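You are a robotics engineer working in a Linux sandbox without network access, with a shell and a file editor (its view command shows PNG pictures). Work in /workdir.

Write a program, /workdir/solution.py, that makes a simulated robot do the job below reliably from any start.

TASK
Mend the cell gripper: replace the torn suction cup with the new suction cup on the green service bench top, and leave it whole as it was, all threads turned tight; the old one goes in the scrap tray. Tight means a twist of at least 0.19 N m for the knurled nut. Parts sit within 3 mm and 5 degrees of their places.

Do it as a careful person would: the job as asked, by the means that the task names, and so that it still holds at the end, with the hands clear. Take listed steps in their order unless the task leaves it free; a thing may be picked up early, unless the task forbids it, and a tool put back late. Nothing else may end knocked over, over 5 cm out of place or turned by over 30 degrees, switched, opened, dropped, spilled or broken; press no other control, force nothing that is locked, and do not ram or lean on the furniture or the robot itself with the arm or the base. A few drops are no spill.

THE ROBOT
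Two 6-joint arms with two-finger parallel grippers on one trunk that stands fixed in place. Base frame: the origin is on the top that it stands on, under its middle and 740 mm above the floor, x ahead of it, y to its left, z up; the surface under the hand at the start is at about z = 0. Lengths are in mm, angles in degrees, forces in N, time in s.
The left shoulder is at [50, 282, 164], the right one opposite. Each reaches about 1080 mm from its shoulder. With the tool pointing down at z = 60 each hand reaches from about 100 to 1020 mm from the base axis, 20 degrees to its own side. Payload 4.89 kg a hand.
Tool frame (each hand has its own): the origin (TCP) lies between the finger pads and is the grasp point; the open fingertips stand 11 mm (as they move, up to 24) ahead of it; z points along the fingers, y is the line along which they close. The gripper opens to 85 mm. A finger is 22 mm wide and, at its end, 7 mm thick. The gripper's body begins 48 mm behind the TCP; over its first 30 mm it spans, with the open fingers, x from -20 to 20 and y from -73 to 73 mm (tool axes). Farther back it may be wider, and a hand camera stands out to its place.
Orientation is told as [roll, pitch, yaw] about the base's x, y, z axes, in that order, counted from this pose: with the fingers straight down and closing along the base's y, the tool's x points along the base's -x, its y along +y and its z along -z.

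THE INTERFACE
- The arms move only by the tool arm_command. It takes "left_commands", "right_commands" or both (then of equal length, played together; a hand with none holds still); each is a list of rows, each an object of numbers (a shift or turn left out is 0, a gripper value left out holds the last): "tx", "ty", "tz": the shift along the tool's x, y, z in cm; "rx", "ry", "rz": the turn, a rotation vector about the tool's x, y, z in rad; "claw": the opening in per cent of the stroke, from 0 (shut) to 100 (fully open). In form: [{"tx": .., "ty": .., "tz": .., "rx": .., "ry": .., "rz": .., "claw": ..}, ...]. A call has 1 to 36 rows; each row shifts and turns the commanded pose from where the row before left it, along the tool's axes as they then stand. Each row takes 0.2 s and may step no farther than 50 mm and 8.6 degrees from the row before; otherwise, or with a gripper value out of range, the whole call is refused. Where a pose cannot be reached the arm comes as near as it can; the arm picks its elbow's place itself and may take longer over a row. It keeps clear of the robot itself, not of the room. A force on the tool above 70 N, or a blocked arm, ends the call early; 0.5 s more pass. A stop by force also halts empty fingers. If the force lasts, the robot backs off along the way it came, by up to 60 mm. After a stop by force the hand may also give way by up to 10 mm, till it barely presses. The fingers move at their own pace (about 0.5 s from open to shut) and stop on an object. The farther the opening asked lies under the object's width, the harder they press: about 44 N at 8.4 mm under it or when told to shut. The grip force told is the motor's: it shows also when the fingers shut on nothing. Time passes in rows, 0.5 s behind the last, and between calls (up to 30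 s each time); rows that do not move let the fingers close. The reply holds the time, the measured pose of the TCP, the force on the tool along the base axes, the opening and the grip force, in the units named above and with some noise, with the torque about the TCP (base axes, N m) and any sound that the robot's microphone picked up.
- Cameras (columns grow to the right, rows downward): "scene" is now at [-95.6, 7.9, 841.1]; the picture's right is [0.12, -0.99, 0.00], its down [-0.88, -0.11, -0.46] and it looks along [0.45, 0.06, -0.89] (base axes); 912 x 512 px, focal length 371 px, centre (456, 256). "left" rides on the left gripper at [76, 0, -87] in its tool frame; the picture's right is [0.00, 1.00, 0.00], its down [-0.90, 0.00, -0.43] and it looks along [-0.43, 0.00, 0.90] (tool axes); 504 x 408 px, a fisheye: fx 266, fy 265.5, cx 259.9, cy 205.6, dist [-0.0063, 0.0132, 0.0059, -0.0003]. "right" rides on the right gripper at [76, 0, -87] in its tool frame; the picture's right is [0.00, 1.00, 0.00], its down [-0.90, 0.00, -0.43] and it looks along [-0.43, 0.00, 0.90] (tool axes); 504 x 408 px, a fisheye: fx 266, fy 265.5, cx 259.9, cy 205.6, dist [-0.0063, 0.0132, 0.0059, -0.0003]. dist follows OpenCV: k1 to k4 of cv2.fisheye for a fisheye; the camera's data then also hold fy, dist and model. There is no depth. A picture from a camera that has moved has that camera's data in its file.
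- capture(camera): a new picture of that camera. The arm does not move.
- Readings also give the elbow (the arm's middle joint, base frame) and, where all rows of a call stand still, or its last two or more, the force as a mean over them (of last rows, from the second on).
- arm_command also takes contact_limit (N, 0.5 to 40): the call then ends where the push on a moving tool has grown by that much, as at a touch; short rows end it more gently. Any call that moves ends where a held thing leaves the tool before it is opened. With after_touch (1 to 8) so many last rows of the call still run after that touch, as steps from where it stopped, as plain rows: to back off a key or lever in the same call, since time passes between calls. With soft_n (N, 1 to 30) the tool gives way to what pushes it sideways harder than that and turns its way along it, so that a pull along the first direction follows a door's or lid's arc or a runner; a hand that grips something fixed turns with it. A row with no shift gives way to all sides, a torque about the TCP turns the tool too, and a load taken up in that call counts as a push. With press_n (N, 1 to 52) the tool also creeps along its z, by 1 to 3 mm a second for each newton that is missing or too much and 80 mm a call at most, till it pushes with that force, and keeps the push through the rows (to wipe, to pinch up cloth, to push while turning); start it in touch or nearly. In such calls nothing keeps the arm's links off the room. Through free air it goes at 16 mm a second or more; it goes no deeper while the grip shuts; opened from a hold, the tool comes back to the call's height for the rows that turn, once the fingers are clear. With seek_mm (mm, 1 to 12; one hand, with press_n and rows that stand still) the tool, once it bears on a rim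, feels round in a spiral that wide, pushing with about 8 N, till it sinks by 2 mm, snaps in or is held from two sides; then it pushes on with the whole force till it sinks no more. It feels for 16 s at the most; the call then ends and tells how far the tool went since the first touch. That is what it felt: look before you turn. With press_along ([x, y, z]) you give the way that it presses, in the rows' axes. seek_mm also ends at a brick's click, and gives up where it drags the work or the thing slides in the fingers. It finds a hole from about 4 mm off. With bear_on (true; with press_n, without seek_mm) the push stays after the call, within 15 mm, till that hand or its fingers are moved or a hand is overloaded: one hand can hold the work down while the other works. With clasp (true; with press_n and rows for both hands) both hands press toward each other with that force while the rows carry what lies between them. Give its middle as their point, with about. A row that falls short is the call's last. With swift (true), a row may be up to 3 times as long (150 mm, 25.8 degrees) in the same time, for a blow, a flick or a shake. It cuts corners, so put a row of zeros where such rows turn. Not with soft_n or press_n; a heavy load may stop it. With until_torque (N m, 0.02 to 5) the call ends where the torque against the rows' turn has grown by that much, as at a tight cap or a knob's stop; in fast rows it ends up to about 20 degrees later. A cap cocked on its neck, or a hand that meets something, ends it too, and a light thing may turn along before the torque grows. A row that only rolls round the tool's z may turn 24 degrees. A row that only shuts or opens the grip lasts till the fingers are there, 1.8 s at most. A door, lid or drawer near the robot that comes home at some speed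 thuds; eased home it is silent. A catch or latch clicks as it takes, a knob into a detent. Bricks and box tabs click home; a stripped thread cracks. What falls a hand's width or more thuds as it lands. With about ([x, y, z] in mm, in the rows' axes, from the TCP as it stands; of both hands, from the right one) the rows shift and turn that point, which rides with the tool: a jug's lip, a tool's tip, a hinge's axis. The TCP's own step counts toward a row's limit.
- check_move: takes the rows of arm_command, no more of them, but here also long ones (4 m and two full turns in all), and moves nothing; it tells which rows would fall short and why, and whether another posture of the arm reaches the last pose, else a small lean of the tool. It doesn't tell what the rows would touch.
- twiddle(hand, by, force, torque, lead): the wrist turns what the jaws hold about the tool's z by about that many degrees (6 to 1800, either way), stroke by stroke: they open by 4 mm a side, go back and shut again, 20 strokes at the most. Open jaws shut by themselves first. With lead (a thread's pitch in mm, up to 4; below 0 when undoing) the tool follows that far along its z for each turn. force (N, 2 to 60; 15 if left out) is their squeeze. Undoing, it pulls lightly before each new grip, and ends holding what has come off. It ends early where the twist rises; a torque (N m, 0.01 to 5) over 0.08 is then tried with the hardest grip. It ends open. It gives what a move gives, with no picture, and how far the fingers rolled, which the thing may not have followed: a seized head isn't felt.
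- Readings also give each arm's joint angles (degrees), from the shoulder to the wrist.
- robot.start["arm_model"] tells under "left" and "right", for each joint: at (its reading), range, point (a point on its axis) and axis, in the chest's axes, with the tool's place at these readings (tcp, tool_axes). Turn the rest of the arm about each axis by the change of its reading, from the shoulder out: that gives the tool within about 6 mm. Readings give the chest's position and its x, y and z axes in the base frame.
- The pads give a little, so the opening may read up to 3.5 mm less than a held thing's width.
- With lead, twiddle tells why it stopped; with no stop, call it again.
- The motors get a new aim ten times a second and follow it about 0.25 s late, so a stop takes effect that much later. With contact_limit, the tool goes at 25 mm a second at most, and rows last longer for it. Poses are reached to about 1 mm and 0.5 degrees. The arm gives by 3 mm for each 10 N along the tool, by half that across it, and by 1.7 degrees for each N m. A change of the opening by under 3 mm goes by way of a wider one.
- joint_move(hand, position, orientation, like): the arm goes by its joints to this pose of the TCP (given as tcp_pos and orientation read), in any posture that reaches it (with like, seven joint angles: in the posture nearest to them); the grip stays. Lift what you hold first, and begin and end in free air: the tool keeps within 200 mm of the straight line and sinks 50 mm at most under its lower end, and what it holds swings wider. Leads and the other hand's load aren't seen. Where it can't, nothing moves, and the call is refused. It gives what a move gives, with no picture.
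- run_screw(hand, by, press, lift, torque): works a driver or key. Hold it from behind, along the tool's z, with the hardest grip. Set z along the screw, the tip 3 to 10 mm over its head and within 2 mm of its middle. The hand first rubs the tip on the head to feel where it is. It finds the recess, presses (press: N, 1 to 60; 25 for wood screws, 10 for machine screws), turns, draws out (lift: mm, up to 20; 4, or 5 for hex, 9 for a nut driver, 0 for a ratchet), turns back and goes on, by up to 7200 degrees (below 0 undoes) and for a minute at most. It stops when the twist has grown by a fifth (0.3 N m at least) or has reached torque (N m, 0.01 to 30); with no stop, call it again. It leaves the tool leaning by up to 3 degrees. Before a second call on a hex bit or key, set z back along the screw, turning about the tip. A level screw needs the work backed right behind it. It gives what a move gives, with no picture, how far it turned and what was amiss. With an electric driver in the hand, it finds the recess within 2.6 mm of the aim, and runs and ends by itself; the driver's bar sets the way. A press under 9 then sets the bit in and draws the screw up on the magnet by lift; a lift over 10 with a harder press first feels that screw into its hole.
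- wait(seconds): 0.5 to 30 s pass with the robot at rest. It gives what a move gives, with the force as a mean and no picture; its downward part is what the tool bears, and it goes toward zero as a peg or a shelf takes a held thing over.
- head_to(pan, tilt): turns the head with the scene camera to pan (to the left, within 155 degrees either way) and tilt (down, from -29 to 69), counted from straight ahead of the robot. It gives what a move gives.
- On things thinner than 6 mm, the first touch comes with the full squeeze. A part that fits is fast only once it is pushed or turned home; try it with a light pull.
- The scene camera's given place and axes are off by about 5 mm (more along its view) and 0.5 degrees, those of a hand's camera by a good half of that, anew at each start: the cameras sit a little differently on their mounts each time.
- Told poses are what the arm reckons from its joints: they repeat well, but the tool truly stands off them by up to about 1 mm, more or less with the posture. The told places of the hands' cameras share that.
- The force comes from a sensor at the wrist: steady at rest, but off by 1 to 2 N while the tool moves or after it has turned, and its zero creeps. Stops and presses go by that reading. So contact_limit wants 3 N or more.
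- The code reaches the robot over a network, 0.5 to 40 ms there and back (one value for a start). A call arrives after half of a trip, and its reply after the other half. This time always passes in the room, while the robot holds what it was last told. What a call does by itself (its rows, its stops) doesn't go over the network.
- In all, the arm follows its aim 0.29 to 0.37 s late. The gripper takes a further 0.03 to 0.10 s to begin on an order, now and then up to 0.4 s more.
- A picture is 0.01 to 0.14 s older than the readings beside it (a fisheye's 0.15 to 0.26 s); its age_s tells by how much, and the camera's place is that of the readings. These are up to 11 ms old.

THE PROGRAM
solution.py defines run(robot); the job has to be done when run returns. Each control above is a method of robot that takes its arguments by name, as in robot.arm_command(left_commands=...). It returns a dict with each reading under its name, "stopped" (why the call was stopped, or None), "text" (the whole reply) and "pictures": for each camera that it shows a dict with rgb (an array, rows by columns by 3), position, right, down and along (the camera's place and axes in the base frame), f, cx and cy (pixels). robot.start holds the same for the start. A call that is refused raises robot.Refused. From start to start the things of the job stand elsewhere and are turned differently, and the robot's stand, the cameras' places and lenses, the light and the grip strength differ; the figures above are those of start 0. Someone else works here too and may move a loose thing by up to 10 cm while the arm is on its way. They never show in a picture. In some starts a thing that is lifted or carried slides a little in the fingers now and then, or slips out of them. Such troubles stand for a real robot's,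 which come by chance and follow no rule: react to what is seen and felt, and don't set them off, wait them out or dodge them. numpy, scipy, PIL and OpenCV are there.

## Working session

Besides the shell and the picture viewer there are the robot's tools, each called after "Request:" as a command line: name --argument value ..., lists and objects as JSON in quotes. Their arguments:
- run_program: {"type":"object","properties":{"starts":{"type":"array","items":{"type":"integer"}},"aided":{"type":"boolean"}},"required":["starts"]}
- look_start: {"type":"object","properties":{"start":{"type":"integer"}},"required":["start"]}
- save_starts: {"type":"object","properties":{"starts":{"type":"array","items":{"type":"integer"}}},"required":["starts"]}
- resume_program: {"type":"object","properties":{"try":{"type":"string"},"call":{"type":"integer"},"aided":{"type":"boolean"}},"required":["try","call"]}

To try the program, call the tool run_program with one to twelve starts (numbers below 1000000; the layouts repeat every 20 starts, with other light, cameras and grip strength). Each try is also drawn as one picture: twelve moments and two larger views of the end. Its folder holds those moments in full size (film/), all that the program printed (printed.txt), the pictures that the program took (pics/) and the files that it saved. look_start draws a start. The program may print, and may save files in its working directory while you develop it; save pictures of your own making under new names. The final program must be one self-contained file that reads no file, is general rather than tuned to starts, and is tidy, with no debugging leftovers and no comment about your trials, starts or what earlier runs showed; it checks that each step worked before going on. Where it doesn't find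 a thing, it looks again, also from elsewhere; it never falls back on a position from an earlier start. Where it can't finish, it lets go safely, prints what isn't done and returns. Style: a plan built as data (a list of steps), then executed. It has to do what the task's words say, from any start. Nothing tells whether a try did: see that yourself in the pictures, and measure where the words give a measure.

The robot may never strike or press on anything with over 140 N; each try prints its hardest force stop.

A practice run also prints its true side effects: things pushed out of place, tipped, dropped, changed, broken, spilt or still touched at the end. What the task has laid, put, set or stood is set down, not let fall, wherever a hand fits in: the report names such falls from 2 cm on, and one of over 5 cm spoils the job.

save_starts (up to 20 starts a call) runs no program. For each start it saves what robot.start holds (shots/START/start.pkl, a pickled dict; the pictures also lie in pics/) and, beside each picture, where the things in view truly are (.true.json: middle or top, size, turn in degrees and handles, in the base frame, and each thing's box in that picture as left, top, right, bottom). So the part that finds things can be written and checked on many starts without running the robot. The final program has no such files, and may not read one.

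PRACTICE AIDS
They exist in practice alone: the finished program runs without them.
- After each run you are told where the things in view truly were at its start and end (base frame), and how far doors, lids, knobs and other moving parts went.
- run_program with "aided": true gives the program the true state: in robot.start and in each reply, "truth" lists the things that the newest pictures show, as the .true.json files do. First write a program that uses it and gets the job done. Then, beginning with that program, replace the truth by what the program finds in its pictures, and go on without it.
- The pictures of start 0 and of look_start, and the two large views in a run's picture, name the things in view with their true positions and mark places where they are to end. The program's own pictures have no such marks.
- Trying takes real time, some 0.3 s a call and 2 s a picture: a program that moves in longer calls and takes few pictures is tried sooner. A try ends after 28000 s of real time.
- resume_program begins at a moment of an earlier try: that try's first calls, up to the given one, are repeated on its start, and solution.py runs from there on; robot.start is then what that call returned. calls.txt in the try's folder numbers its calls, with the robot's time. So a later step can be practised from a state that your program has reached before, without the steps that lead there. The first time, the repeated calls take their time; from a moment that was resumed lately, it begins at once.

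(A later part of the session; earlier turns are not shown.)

Request:
run_program --starts '[1200,1201,1202,1203,1204,1205,1206,1207,1208,1209]'

```text
start 1200: the program ran to its end; ended at 585 s after 432 calls; force stops 0; side effects: none; picture: runs/072_start1200/film.png
truly, at the start (base frame, mm): suction cup middle [368.0, 59.0, 90.0], turned -90.0 degrees; suction cup middle [368.0, 80.0, 90.0], turned -90.0 degrees; suction cup middle [263.0, -11.0, 26.0], turned -177.0 degrees; suction cup middle [368.0, -37.0, 90.0], turned -90.0 degrees; retaining plate middle [368.0, 21.0, 98.0], turned -90.0 degrees; knurled nut middle [368.0, 21.0, 115.0], turned -90.0 degrees; torn suction cup middle [368.0, -17.0, 90.0], turned -90.0 degrees; grip scrap top [379.0, -137.0, 4.0], turned -99.0 degrees; scrap tray middle [379.0, -137.0, 18.0], turned -99.0 degrees; battery cell middle [354.0, 511.0, 37.0], turned 107.0 degrees
truly, at the end (base frame, mm): suction cup middle [368.0, 59.0, 90.0], turned -90.0 degrees; suction cup middle [368.0, 80.0, 90.0], turned -90.0 degrees; suction cup middle [368.0, -17.0, 90.0], turned -176.0 degrees; suction cup middle [368.0, -38.0, 90.0], turned -90.0 degrees; retaining plate middle [368.0, 21.0, 98.0], turned -90.0 degrees; knurled nut middle [368.0, 21.0, 115.0], turned -119.0 degrees; torn suction cup middle [380.0, -138.0, 30.0], turned -89.0 degrees; grip scrap top [379.0, -137.0, 4.0], turned -99.0 degrees; scrap tray middle [379.0, -137.0, 18.0], turned -99.0 degrees
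set the nut on its stud: the nut is no longer where it was seen
The nut is tight at 0.31 N m.
The cell gripper is mended.

start 1201: the program ran to its end; ended at 551 s after 406 calls; force stops 0; side effects: none; picture: runs/072_start1201/film.png
truly, at the start (base frame, mm): suction cup middle [318.0, 9.0, 90.0], turned -90.0 degrees; suction cup middle [318.0, 30.0, 90.0], turned -90.0 degrees; suction cup middle [419.0, 74.0, 26.0], turned 137.0 degrees; suction cup middle [318.0, -87.0, 90.0], turned -90.0 degrees; retaining plate middle [318.0, -29.0, 98.0], turned -90.0 degrees; knurled nut middle [318.0, -29.0, 115.0], turned -90.0 degrees; torn suction cup middle [318.0, -67.0, 90.0], turned -90.0 degrees; grip scrap top [358.0, -178.0, 4.0], turned 106.0 degrees; scrap tray middle [358.0, -178.0, 18.0], turned 106.0 degrees
truly, at the end (base frame, mm): suction cup middle [318.0, 9.0, 90.0], turned -90.0 degrees; suction cup middle [318.0, 30.0, 90.0], turned -90.0 degrees; suction cup middle [318.0, -67.0, 90.0], turned 110.0 degrees; suction cup middle [318.0, -87.0, 90.0], turned -90.0 degrees; retaining plate middle [318.0, -29.0, 98.0], turned -90.0 degrees; knurled nut middle [318.0, -29.0, 115.0], turned -129.0 degrees; torn suction cup middle [359.0, -178.0, 30.0], turned -85.0 degrees; grip scrap top [358.0, -178.0, 4.0], turned 106.0 degrees; scrap tray middle [358.0, -178.0, 18.0], turned 106.0 degrees
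The nut is tight at 0.29 N m.
The cell gripper is mended.

start 1202: the program ran to its end; ended at 555 s after 411 calls; force stops 0; side effects: none; picture: runs/072_start1202/film.png
truly, at the start (base frame, mm): suction cup middle [268.0, 9.0, 90.0], turned -90.0 degrees; suction cup middle [268.0, 30.0, 90.0], turned -90.0 degrees; suction cup middle [306.0, 134.0, 26.0], turned 30.0 degrees; suction cup middle [268.0, -87.0, 90.0], turned -90.0 degrees; retaining plate middle [268.0, -29.0, 98.0], turned -90.0 degrees; knurled nut middle [268.0, -29.0, 115.0], turned -90.0 degrees; torn suction cup middle [268.0, -67.0, 90.0], turned -90.0 degrees; grip scrap top [267.0, -185.0, 4.0], turned 17.0 degrees; scrap tray middle [267.0, -185.0, 18.0], turned 17.0 degrees
truly, at the end (base frame, mm): suction cup middle [268.0, 9.0, 90.0], turned -90.0 degrees; suction cup middle [268.0, 30.0, 90.0], turned -90.0 degrees; suction cup middle [268.0, -67.0, 90.0], turned -43.0 degrees; suction cup middle [268.0, -87.0, 90.0], turned -90.0 degrees; retaining plate middle [269.0, -29.0, 98.0], turned -90.0 degrees; knurled nut middle [268.0, -29.0, 115.0], turned -99.0 degrees; torn suction cup middle [268.0, -186.0, 30.0], turned -93.0 degrees; grip scrap top [267.0, -185.0, 4.0], turned 17.0 degrees; scrap tray middle [267.0, -185.0, 18.0], turned 17.0 degrees
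The nut is tight at 0.28 N m.
The cell gripper is mended.

start 1203: the program ran to its end; ended at 556 s after 407 calls; force stops 0; side effects: none; picture: runs/072_start1203/film.png
truly, at the start (base frame, mm): suction cup middle [318.0, 59.0, 90.0], turned -90.0 degrees; suction cup middle [318.0, 80.0, 90.0], turned -90.0 degrees; suction cup middle [448.0, 38.0, 26.0], turned 108.0 degrees; suction cup middle [318.0, -37.0, 90.0], turned -90.0 degrees; retaining plate middle [318.0, 21.0, 98.0], turned -90.0 degrees; knurled nut middle [318.0, 21.0, 115.0], turned -90.0 degrees; torn suction cup middle [318.0, -17.0, 90.0], turned -90.0 degrees; grip scrap top [318.0, -169.0, 4.0], turned -90.0 degrees
truly, at the end (base frame, mm): suction cup middle [318.0, 59.0, 90.0], turned -90.0 degrees; suction cup middle [318.0, 80.0, 90.0], turned -90.0 degrees; suction cup middle [318.0, -17.0, 90.0], turned 76.0 degrees; suction cup middle [318.0, -37.0, 90.0], turned -90.0 degrees; retaining plate middle [318.0, 21.0, 98.0], turned -90.0 degrees; knurled nut middle [318.0, 21.0, 115.0], turned -128.0 degrees; torn suction cup middle [319.0, -169.0, 30.0], turned -100.0 degrees; grip scrap top [318.0, -169.0, 4.0], turned -90.0 degrees; scrap tray middle [318.0, -169.0, 18.0], turned -90.0 degrees
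The nut is tight at 0.32 N m.
The cell gripper is mended.

start 1204: the program ran to its end; ended at 579 s after 406 calls; force stops 0; side effects: none; picture: runs/072_start1204/film.png
truly, at the start (base frame, mm): suction cup middle [368.0, 59.0, 90.0], turned -90.0 degrees; suction cup middle [368.0, 80.0, 90.0], turned -90.0 degrees; suction cup middle [282.0, 74.0, 26.0], turned 27.0 degrees; suction cup middle [368.0, -37.0, 90.0], turned -90.0 degrees; retaining plate middle [368.0, 21.0, 98.0], turned -90.0 degrees; knurled nut middle [368.0, 21.0, 115.0], turned -90.0 degrees; torn suction cup middle [368.0, -17.0, 90.0], turned -90.0 degrees; grip scrap top [326.0, -102.0, 4.0], turned 180.0 degrees; scrap tray middle [326.0, -102.0, 18.0], turned 180.0 degrees
truly, at the end (base frame, mm): suction cup middle [368.0, 59.0, 90.0], turned -90.0 degrees; suction cup middle [368.0, 79.0, 90.0], turned -90.0 degrees; suction cup middle [368.0, -18.0, 90.0], turned 56.0 degrees; suction cup middle [368.0, -37.0, 90.0], turned -90.0 degrees; retaining plate middle [369.0, 22.0, 98.0], turned -90.0 degrees; knurled nut middle [368.0, 21.0, 115.0], turned -111.0 degrees; torn suction cup middle [326.0, -103.0, 30.0], turned -110.0 degrees; grip scrap top [326.0, -102.0, 4.0], turned 180.0 degrees; scrap tray middle [326.0, -102.0, 18.0], turned 180.0 degrees
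The nut is tight at 0.35 N m.
The cell gripper is mended.

start 1205: the program ran to its end; ended at 574 s after 429 calls; force stops 0; side effects: none; picture: runs/072_start1205/film.png
truly, at the start (base frame, mm): suction cup middle [368.0, 59.0, 90.0], turned -90.0 degrees; suction cup middle [368.0, 80.0, 90.0], turned -90.0 degrees; suction cup middle [218.0, 79.0, 26.0], turned -66.0 degrees; suction cup middle [368.0, -37.0, 90.0], turned -90.0 degrees; retaining plate middle [368.0, 21.0, 98.0], turned -90.0 degrees; knurled nut middle [368.0, 21.0, 115.0], turned -90.0 degrees; torn suction cup middle [368.0, -17.0, 90.0], turned -90.0 degrees; grip scrap top [317.0, -115.0, 4.0], turned 153.0 degrees; scrap tray middle [317.0, -115.0, 18.0], turned 153.0 degrees
truly, at the end (base frame, mm): suction cup middle [368.0, 59.0, 90.0], turned -90.0 degrees; suction cup middle [368.0, 79.0, 90.0], turned -90.0 degrees; suction cup middle [368.0, -17.0, 90.0], turned -66.0 degrees; suction cup middle [368.0, -38.0, 90.0], turned -90.0 degrees; retaining plate middle [368.0, 22.0, 98.0], turned -90.0 degrees; knurled nut middle [368.0, 21.0, 115.0], turned -103.0 degrees; torn suction cup middle [318.0, -116.0, 30.0], turned -97.0 degrees; grip scrap top [317.0, -115.0, 4.0], turned 153.0 degrees; scrap tray middle [317.0, -115.0, 18.0], turned 153.0 degrees
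The nut is tight at 0.32 N m.
The cell gripper is mended.

start 1206: the program ran to its end; ended at 581 s after 417 calls; force stops 0; side effects: none; picture: runs/072_start1206/film.png
truly, at the start (base frame, mm): suction cup middle [318.0, 59.0, 90.0], turned -90.0 degrees; suction cup middle [318.0, 80.0, 90.0], turned -90.0 degrees; suction cup middle [254.0, 25.0, 26.0], turned -126.0 degrees; suction cup middle [318.0, -37.0, 90.0], turned -90.0 degrees; retaining plate middle [318.0, 21.0, 98.0], turned -90.0 degrees; knurled nut middle [318.0, 21.0, 115.0], turned -90.0 degrees; torn suction cup middle [318.0, -17.0, 90.0], turned -90.0 degrees; grip scrap top [308.0, -126.0, 4.0], turned -14.0 degrees
truly, at the end (base frame, mm): suction cup middle [318.0, 59.0, 90.0], turned -90.0 degrees; suction cup middle [318.0, 79.0, 90.0], turned -90.0 degrees; suction cup middle [318.0, -17.0, 90.0], turned -66.0 degrees; suction cup middle [318.0, -38.0, 90.0], turned -90.0 degrees; retaining plate middle [318.0, 21.0, 98.0], turned -90.0 degrees; knurled nut middle [318.0, 21.0, 115.0], turned -91.0 degrees; torn suction cup middle [309.0, -127.0, 30.0], turned -104.0 degrees; grip scrap top [308.0, -126.0, 4.0], turned -14.0 degrees; scrap tray middle [308.0, -126.0, 18.0], turned -14.0 degrees
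The nut is tight at 0.30 N m.
The cell gripper is mended.

start 1207: the program ran to its end; ended at 549 s after 411 calls; force stops 0; side effects: none; picture: runs/072_start1207/film.png
truly, at the start (base frame, mm): suction cup middle [268.0, 59.0, 90.0], turned -90.0 degrees; suction cup middle [268.0, 80.0, 90.0], turned -90.0 degrees; suction cup middle [184.0, 142.0, 26.0], turned -42.0 degrees; suction cup middle [268.0, -37.0, 90.0], turned -90.0 degrees; retaining plate middle [268.0, 21.0, 98.0], turned -90.0 degrees; knurled nut middle [268.0, 21.0, 115.0], turned -90.0 degrees; torn suction cup middle [268.0, -17.0, 90.0], turned -90.0 degrees; grip scrap top [268.0, -169.0, 4.0], turned -90.0 degrees; scrap tray middle [268.0, -169.0, 18.0], turned -90.0 degrees
truly, at the end (base frame, mm): suction cup middle [268.0, 59.0, 90.0], turned -90.0 degrees; suction cup middle [268.0, 79.0, 90.0], turned -90.0 degrees; suction cup middle [268.0, -17.0, 90.0], turned -72.0 degrees; suction cup middle [268.0, -38.0, 90.0], turned -90.0 degrees; retaining plate middle [268.0, 21.0, 98.0], turned -90.0 degrees; knurled nut middle [268.0, 21.0, 115.0], turned -107.0 degrees; torn suction cup middle [269.0, -169.0, 30.0], turned -85.0 degrees; grip scrap top [268.0, -169.0, 4.0], turned -90.0 degrees; scrap tray middle [268.0, -169.0, 18.0], turned -90.0 degrees
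set the retaining plate aside: the plate slipped out of the fingers
The nut is tight at 0.30 N m.
The cell gripper is mended.

start 1208: the program ran to its end; ended at 539 s after 408 calls; force stops 0; side effects: none; picture: runs/072_start1208/film.png
truly, at the start (base frame, mm): suction cup middle [418.0, 59.0, 90.0], turned -90.0 degrees; suction cup middle [418.0, 80.0, 90.0], turned -90.0 degrees; suction cup middle [341.0, 24.0, 26.0], turned -46.0 degrees; suction cup middle [418.0, -37.0, 90.0], turned -90.0 degrees; retaining plate middle [418.0, 21.0, 98.0], turned -90.0 degrees; knurled nut middle [418.0, 21.0, 115.0], turned -90.0 degrees; torn suction cup middle [418.0, -17.0, 90.0], turned -90.0 degrees; grip scrap top [418.0, -169.0, 4.0], turned -90.0 degrees; scrap tray middle [418.0, -169.0, 18.0], turned -90.0 degrees
truly, at the end (base frame, mm): suction cup middle [418.0, 59.0, 90.0], turned -90.0 degrees; suction cup middle [418.0, 79.0, 90.0], turned -90.0 degrees; suction cup middle [418.0, -17.0, 90.0], turned -15.0 degrees; suction cup middle [418.0, -38.0, 90.0], turned -90.0 degrees; retaining plate middle [418.0, 22.0, 98.0], turned -90.0 degrees; knurled nut middle [418.0, 21.0, 115.0], turned -138.0 degrees; torn suction cup middle [419.0, -170.0, 30.0], turned -100.0 degrees; grip scrap top [418.0, -169.0, 4.0], turned -90.0 degrees; scrap tray middle [418.0, -169.0, 18.0], turned -90.0 degrees
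set the retaining plate aside: the plate slipped out of the fingers
The nut is tight at 0.30 N m.
The cell gripper is mended.

start 1209: the program ran to its end; ended at 737 s after 553 calls; force stops 0; side effects: none; picture: runs/072_start1209/film.png
truly, at the start (base frame, mm): suction cup middle [418.0, 59.0, 90.0], turned -90.0 degrees; suction cup middle [418.0, 80.0, 90.0], turned -90.0 degrees; suction cup middle [510.0, 65.0, 26.0], turned 90.0 degrees; suction cup middle [418.0, -37.0, 90.0], turned -90.0 degrees; retaining plate middle [418.0, 21.0, 98.0], turned -90.0 degrees; knurled nut middle [418.0, 21.0, 115.0], turned -90.0 degrees; torn suction cup middle [418.0, -17.0, 90.0], turned -90.0 degrees; grip scrap top [459.0, -123.0, 4.0], turned 96.0 degrees; scrap tray middle [459.0, -123.0, 18.0], turned 96.0 degrees
truly, at the end (base frame, mm): suction cup middle [418.0, 59.0, 90.0], turned -90.0 degrees; suction cup middle [418.0, 79.0, 90.0], turned -90.0 degrees; suction cup middle [419.0, -18.0, 90.0], turned 151.0 degrees; suction cup middle [418.0, -38.0, 90.0], turned -90.0 degrees; retaining plate middle [417.0, 21.0, 98.0], turned -90.0 degrees; knurled nut middle [418.0, 21.0, 115.0], turned 179.0 degrees; torn suction cup middle [460.0, -123.0, 30.0], turned -94.0 degrees; grip scrap top [459.0, -123.0, 4.0], turned 96.0 degrees; scrap tray middle [459.0, -123.0, 18.0], turned 96.0 degrees
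put the retaining plate back: the plate slipped out of the fingers
set the nut on its stud: the nut is no longer where it was seen
set the nut on its stud: the nut slipped out of the fingers
set the nut on its stud: there is no room for the hand
The nut is tight at 0.31 N m.
The cell gripper is mended.
```

View /workdir/runs/072_start1209/film.png

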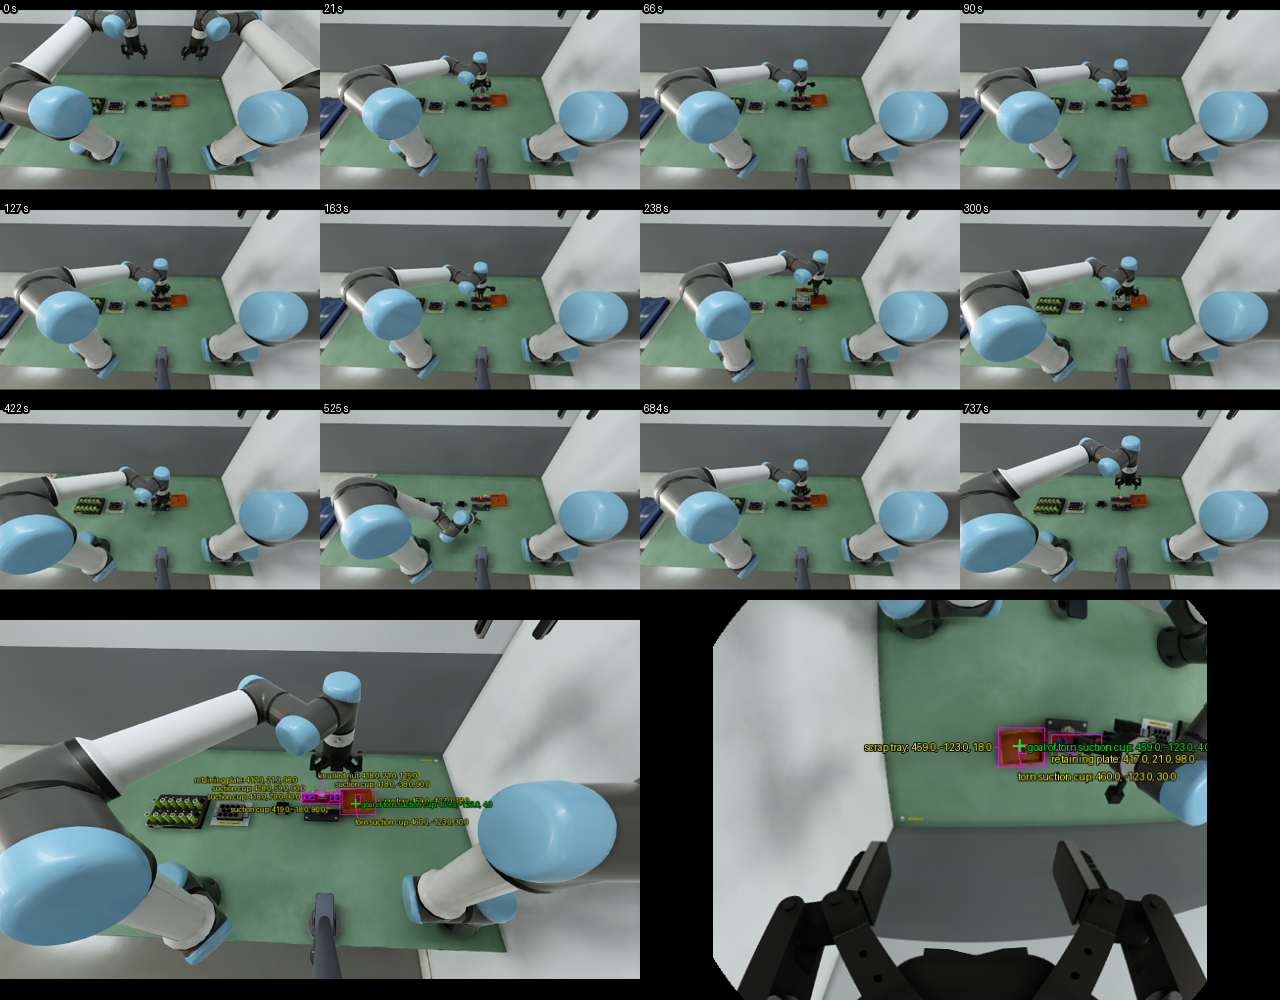

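View /workdir/runs/072_start1202/film.png

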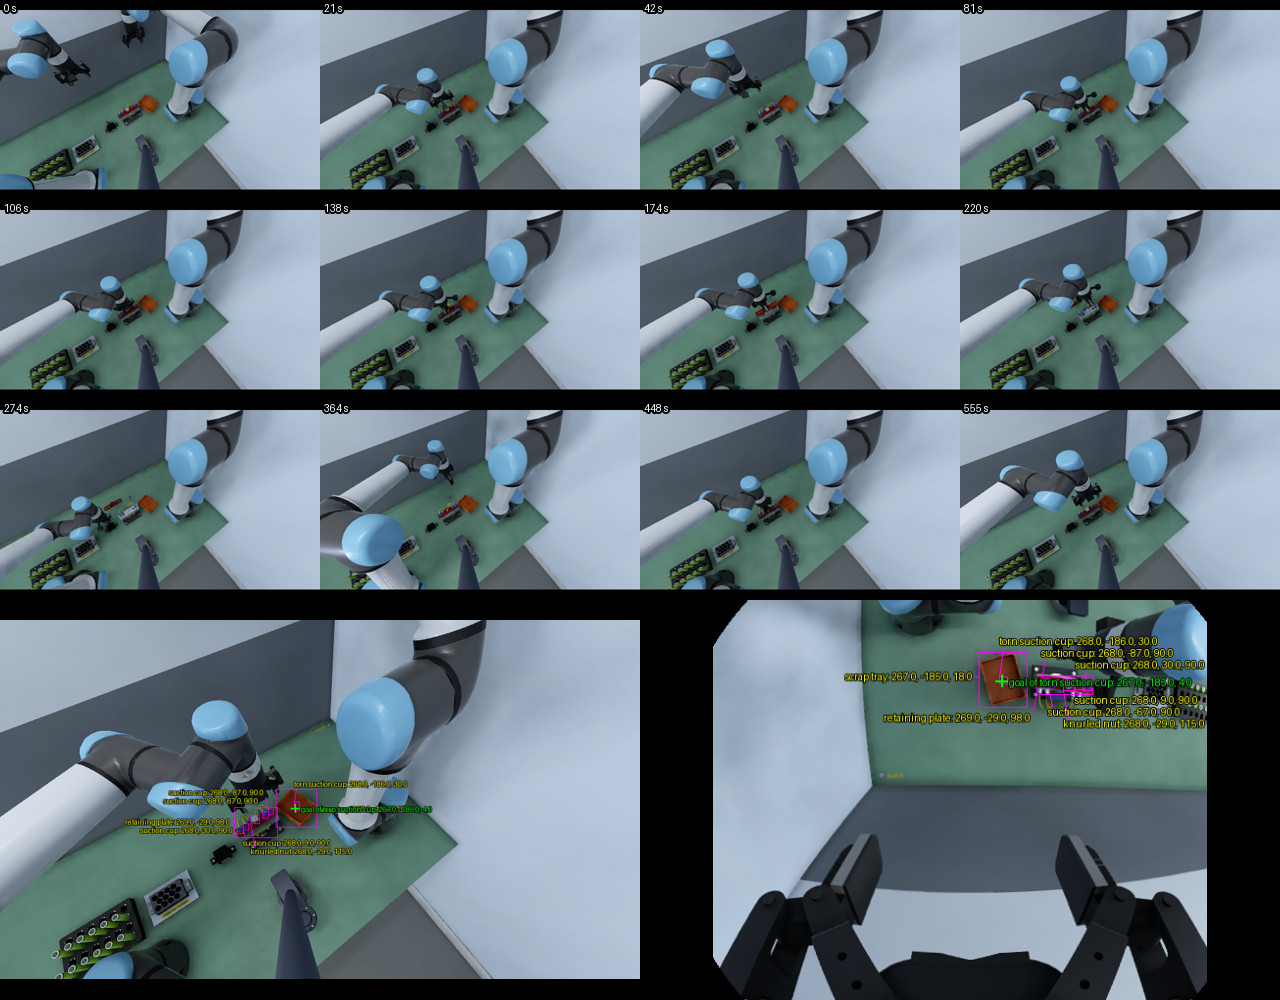

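```bash
cd /workdir; md5sum solution.py; for d in runs/071_* runs/072_*; do echo "== $d"; cat $d/printed.txt; done; grep -n "open(\|truth\|pickle\|imwrite\|\.save(" solution.py
```

```text
930840e6ef745393a823d71d90a65d89  solution.py
== runs/071_start1210
The nut is tight at 0.36 N m.
The cell gripper is mended.
== runs/071_start1211
The nut is tight at 0.32 N m.
The cell gripper is mended.
== runs/071_start1212
The nut is tight at 0.27 N m.
The cell gripper is mended.
== runs/071_start1213
The nut is tight at 0.32 N m.
The cell gripper is mended.
== runs/071_start1214
The nut is tight at 0.36 N m.
The cell gripper is mended.
== runs/071_start1215
The nut is tight at 0.31 N m.
The cell gripper is mended.
== runs/071_start1216
put the retaining plate back: the plate is no longer where it was seen
The nut is tight at 0.44 N m.
The cell gripper is mended.
== runs/071_start1217
The nut is tight at 0.32 N m.
The cell gripper is mended.
== runs/071_start1218
seat the new cup: the new cup slipped out of the fingers
seat the new cup: the new cup slipped out of the fingers
The nut is tight at 0.32 N m.
The cell gripper is mended.
== runs/071_start1219
put the retaining plate back: the plate is no longer where it was seen
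The nut is tight at 0.35 N m.
The cell gripper is mended.
== runs/072_start1200
set the nut on its stud: the nut is no longer where it was seen
The nut is tight at 0.31 N m.
The cell gripper is mended.
== runs/072_start1201
The nut is tight at 0.29 N m.
The cell gripper is mended.
== runs/072_start1202
The nut is tight at 0.28 N m.
The cell gripper is mended.
== runs/072_start1203
The nut is tight at 0.32 N m.
The cell gripper is mended.
== runs/072_start1204
The nut is tight at 0.35 N m.
The cell gripper is mended.
== runs/072_start1205
The nut is tight at 0.32 N m.
The cell gripper is mended.
== runs/072_start1206
The nut is tight at 0.30 N m.
The cell gripper is mended.
== runs/072_start1207
set the retaining plate aside: the plate slipped out of the fingers
The nut is tight at 0.30 N m.
The cell gripper is mended.
== runs/072_start1208
set the retaining plate aside: the plate slipped out of the fingers
The nut is tight at 0.30 N m.
The cell gripper is mended.
== runs/072_start1209
put the retaining plate back: the plate slipped out of the fingers
set the nut on its stud: the nut is no longer where it was seen
set the nut on its stud: the nut slipped out of the fingers
set the nut on its stud: there is no room for the hand
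The nut is tight at 0.31 N m.
The cell gripper is mended.
1018:            self.lay_open(part)
1209:    def lay_open(self, part):
```

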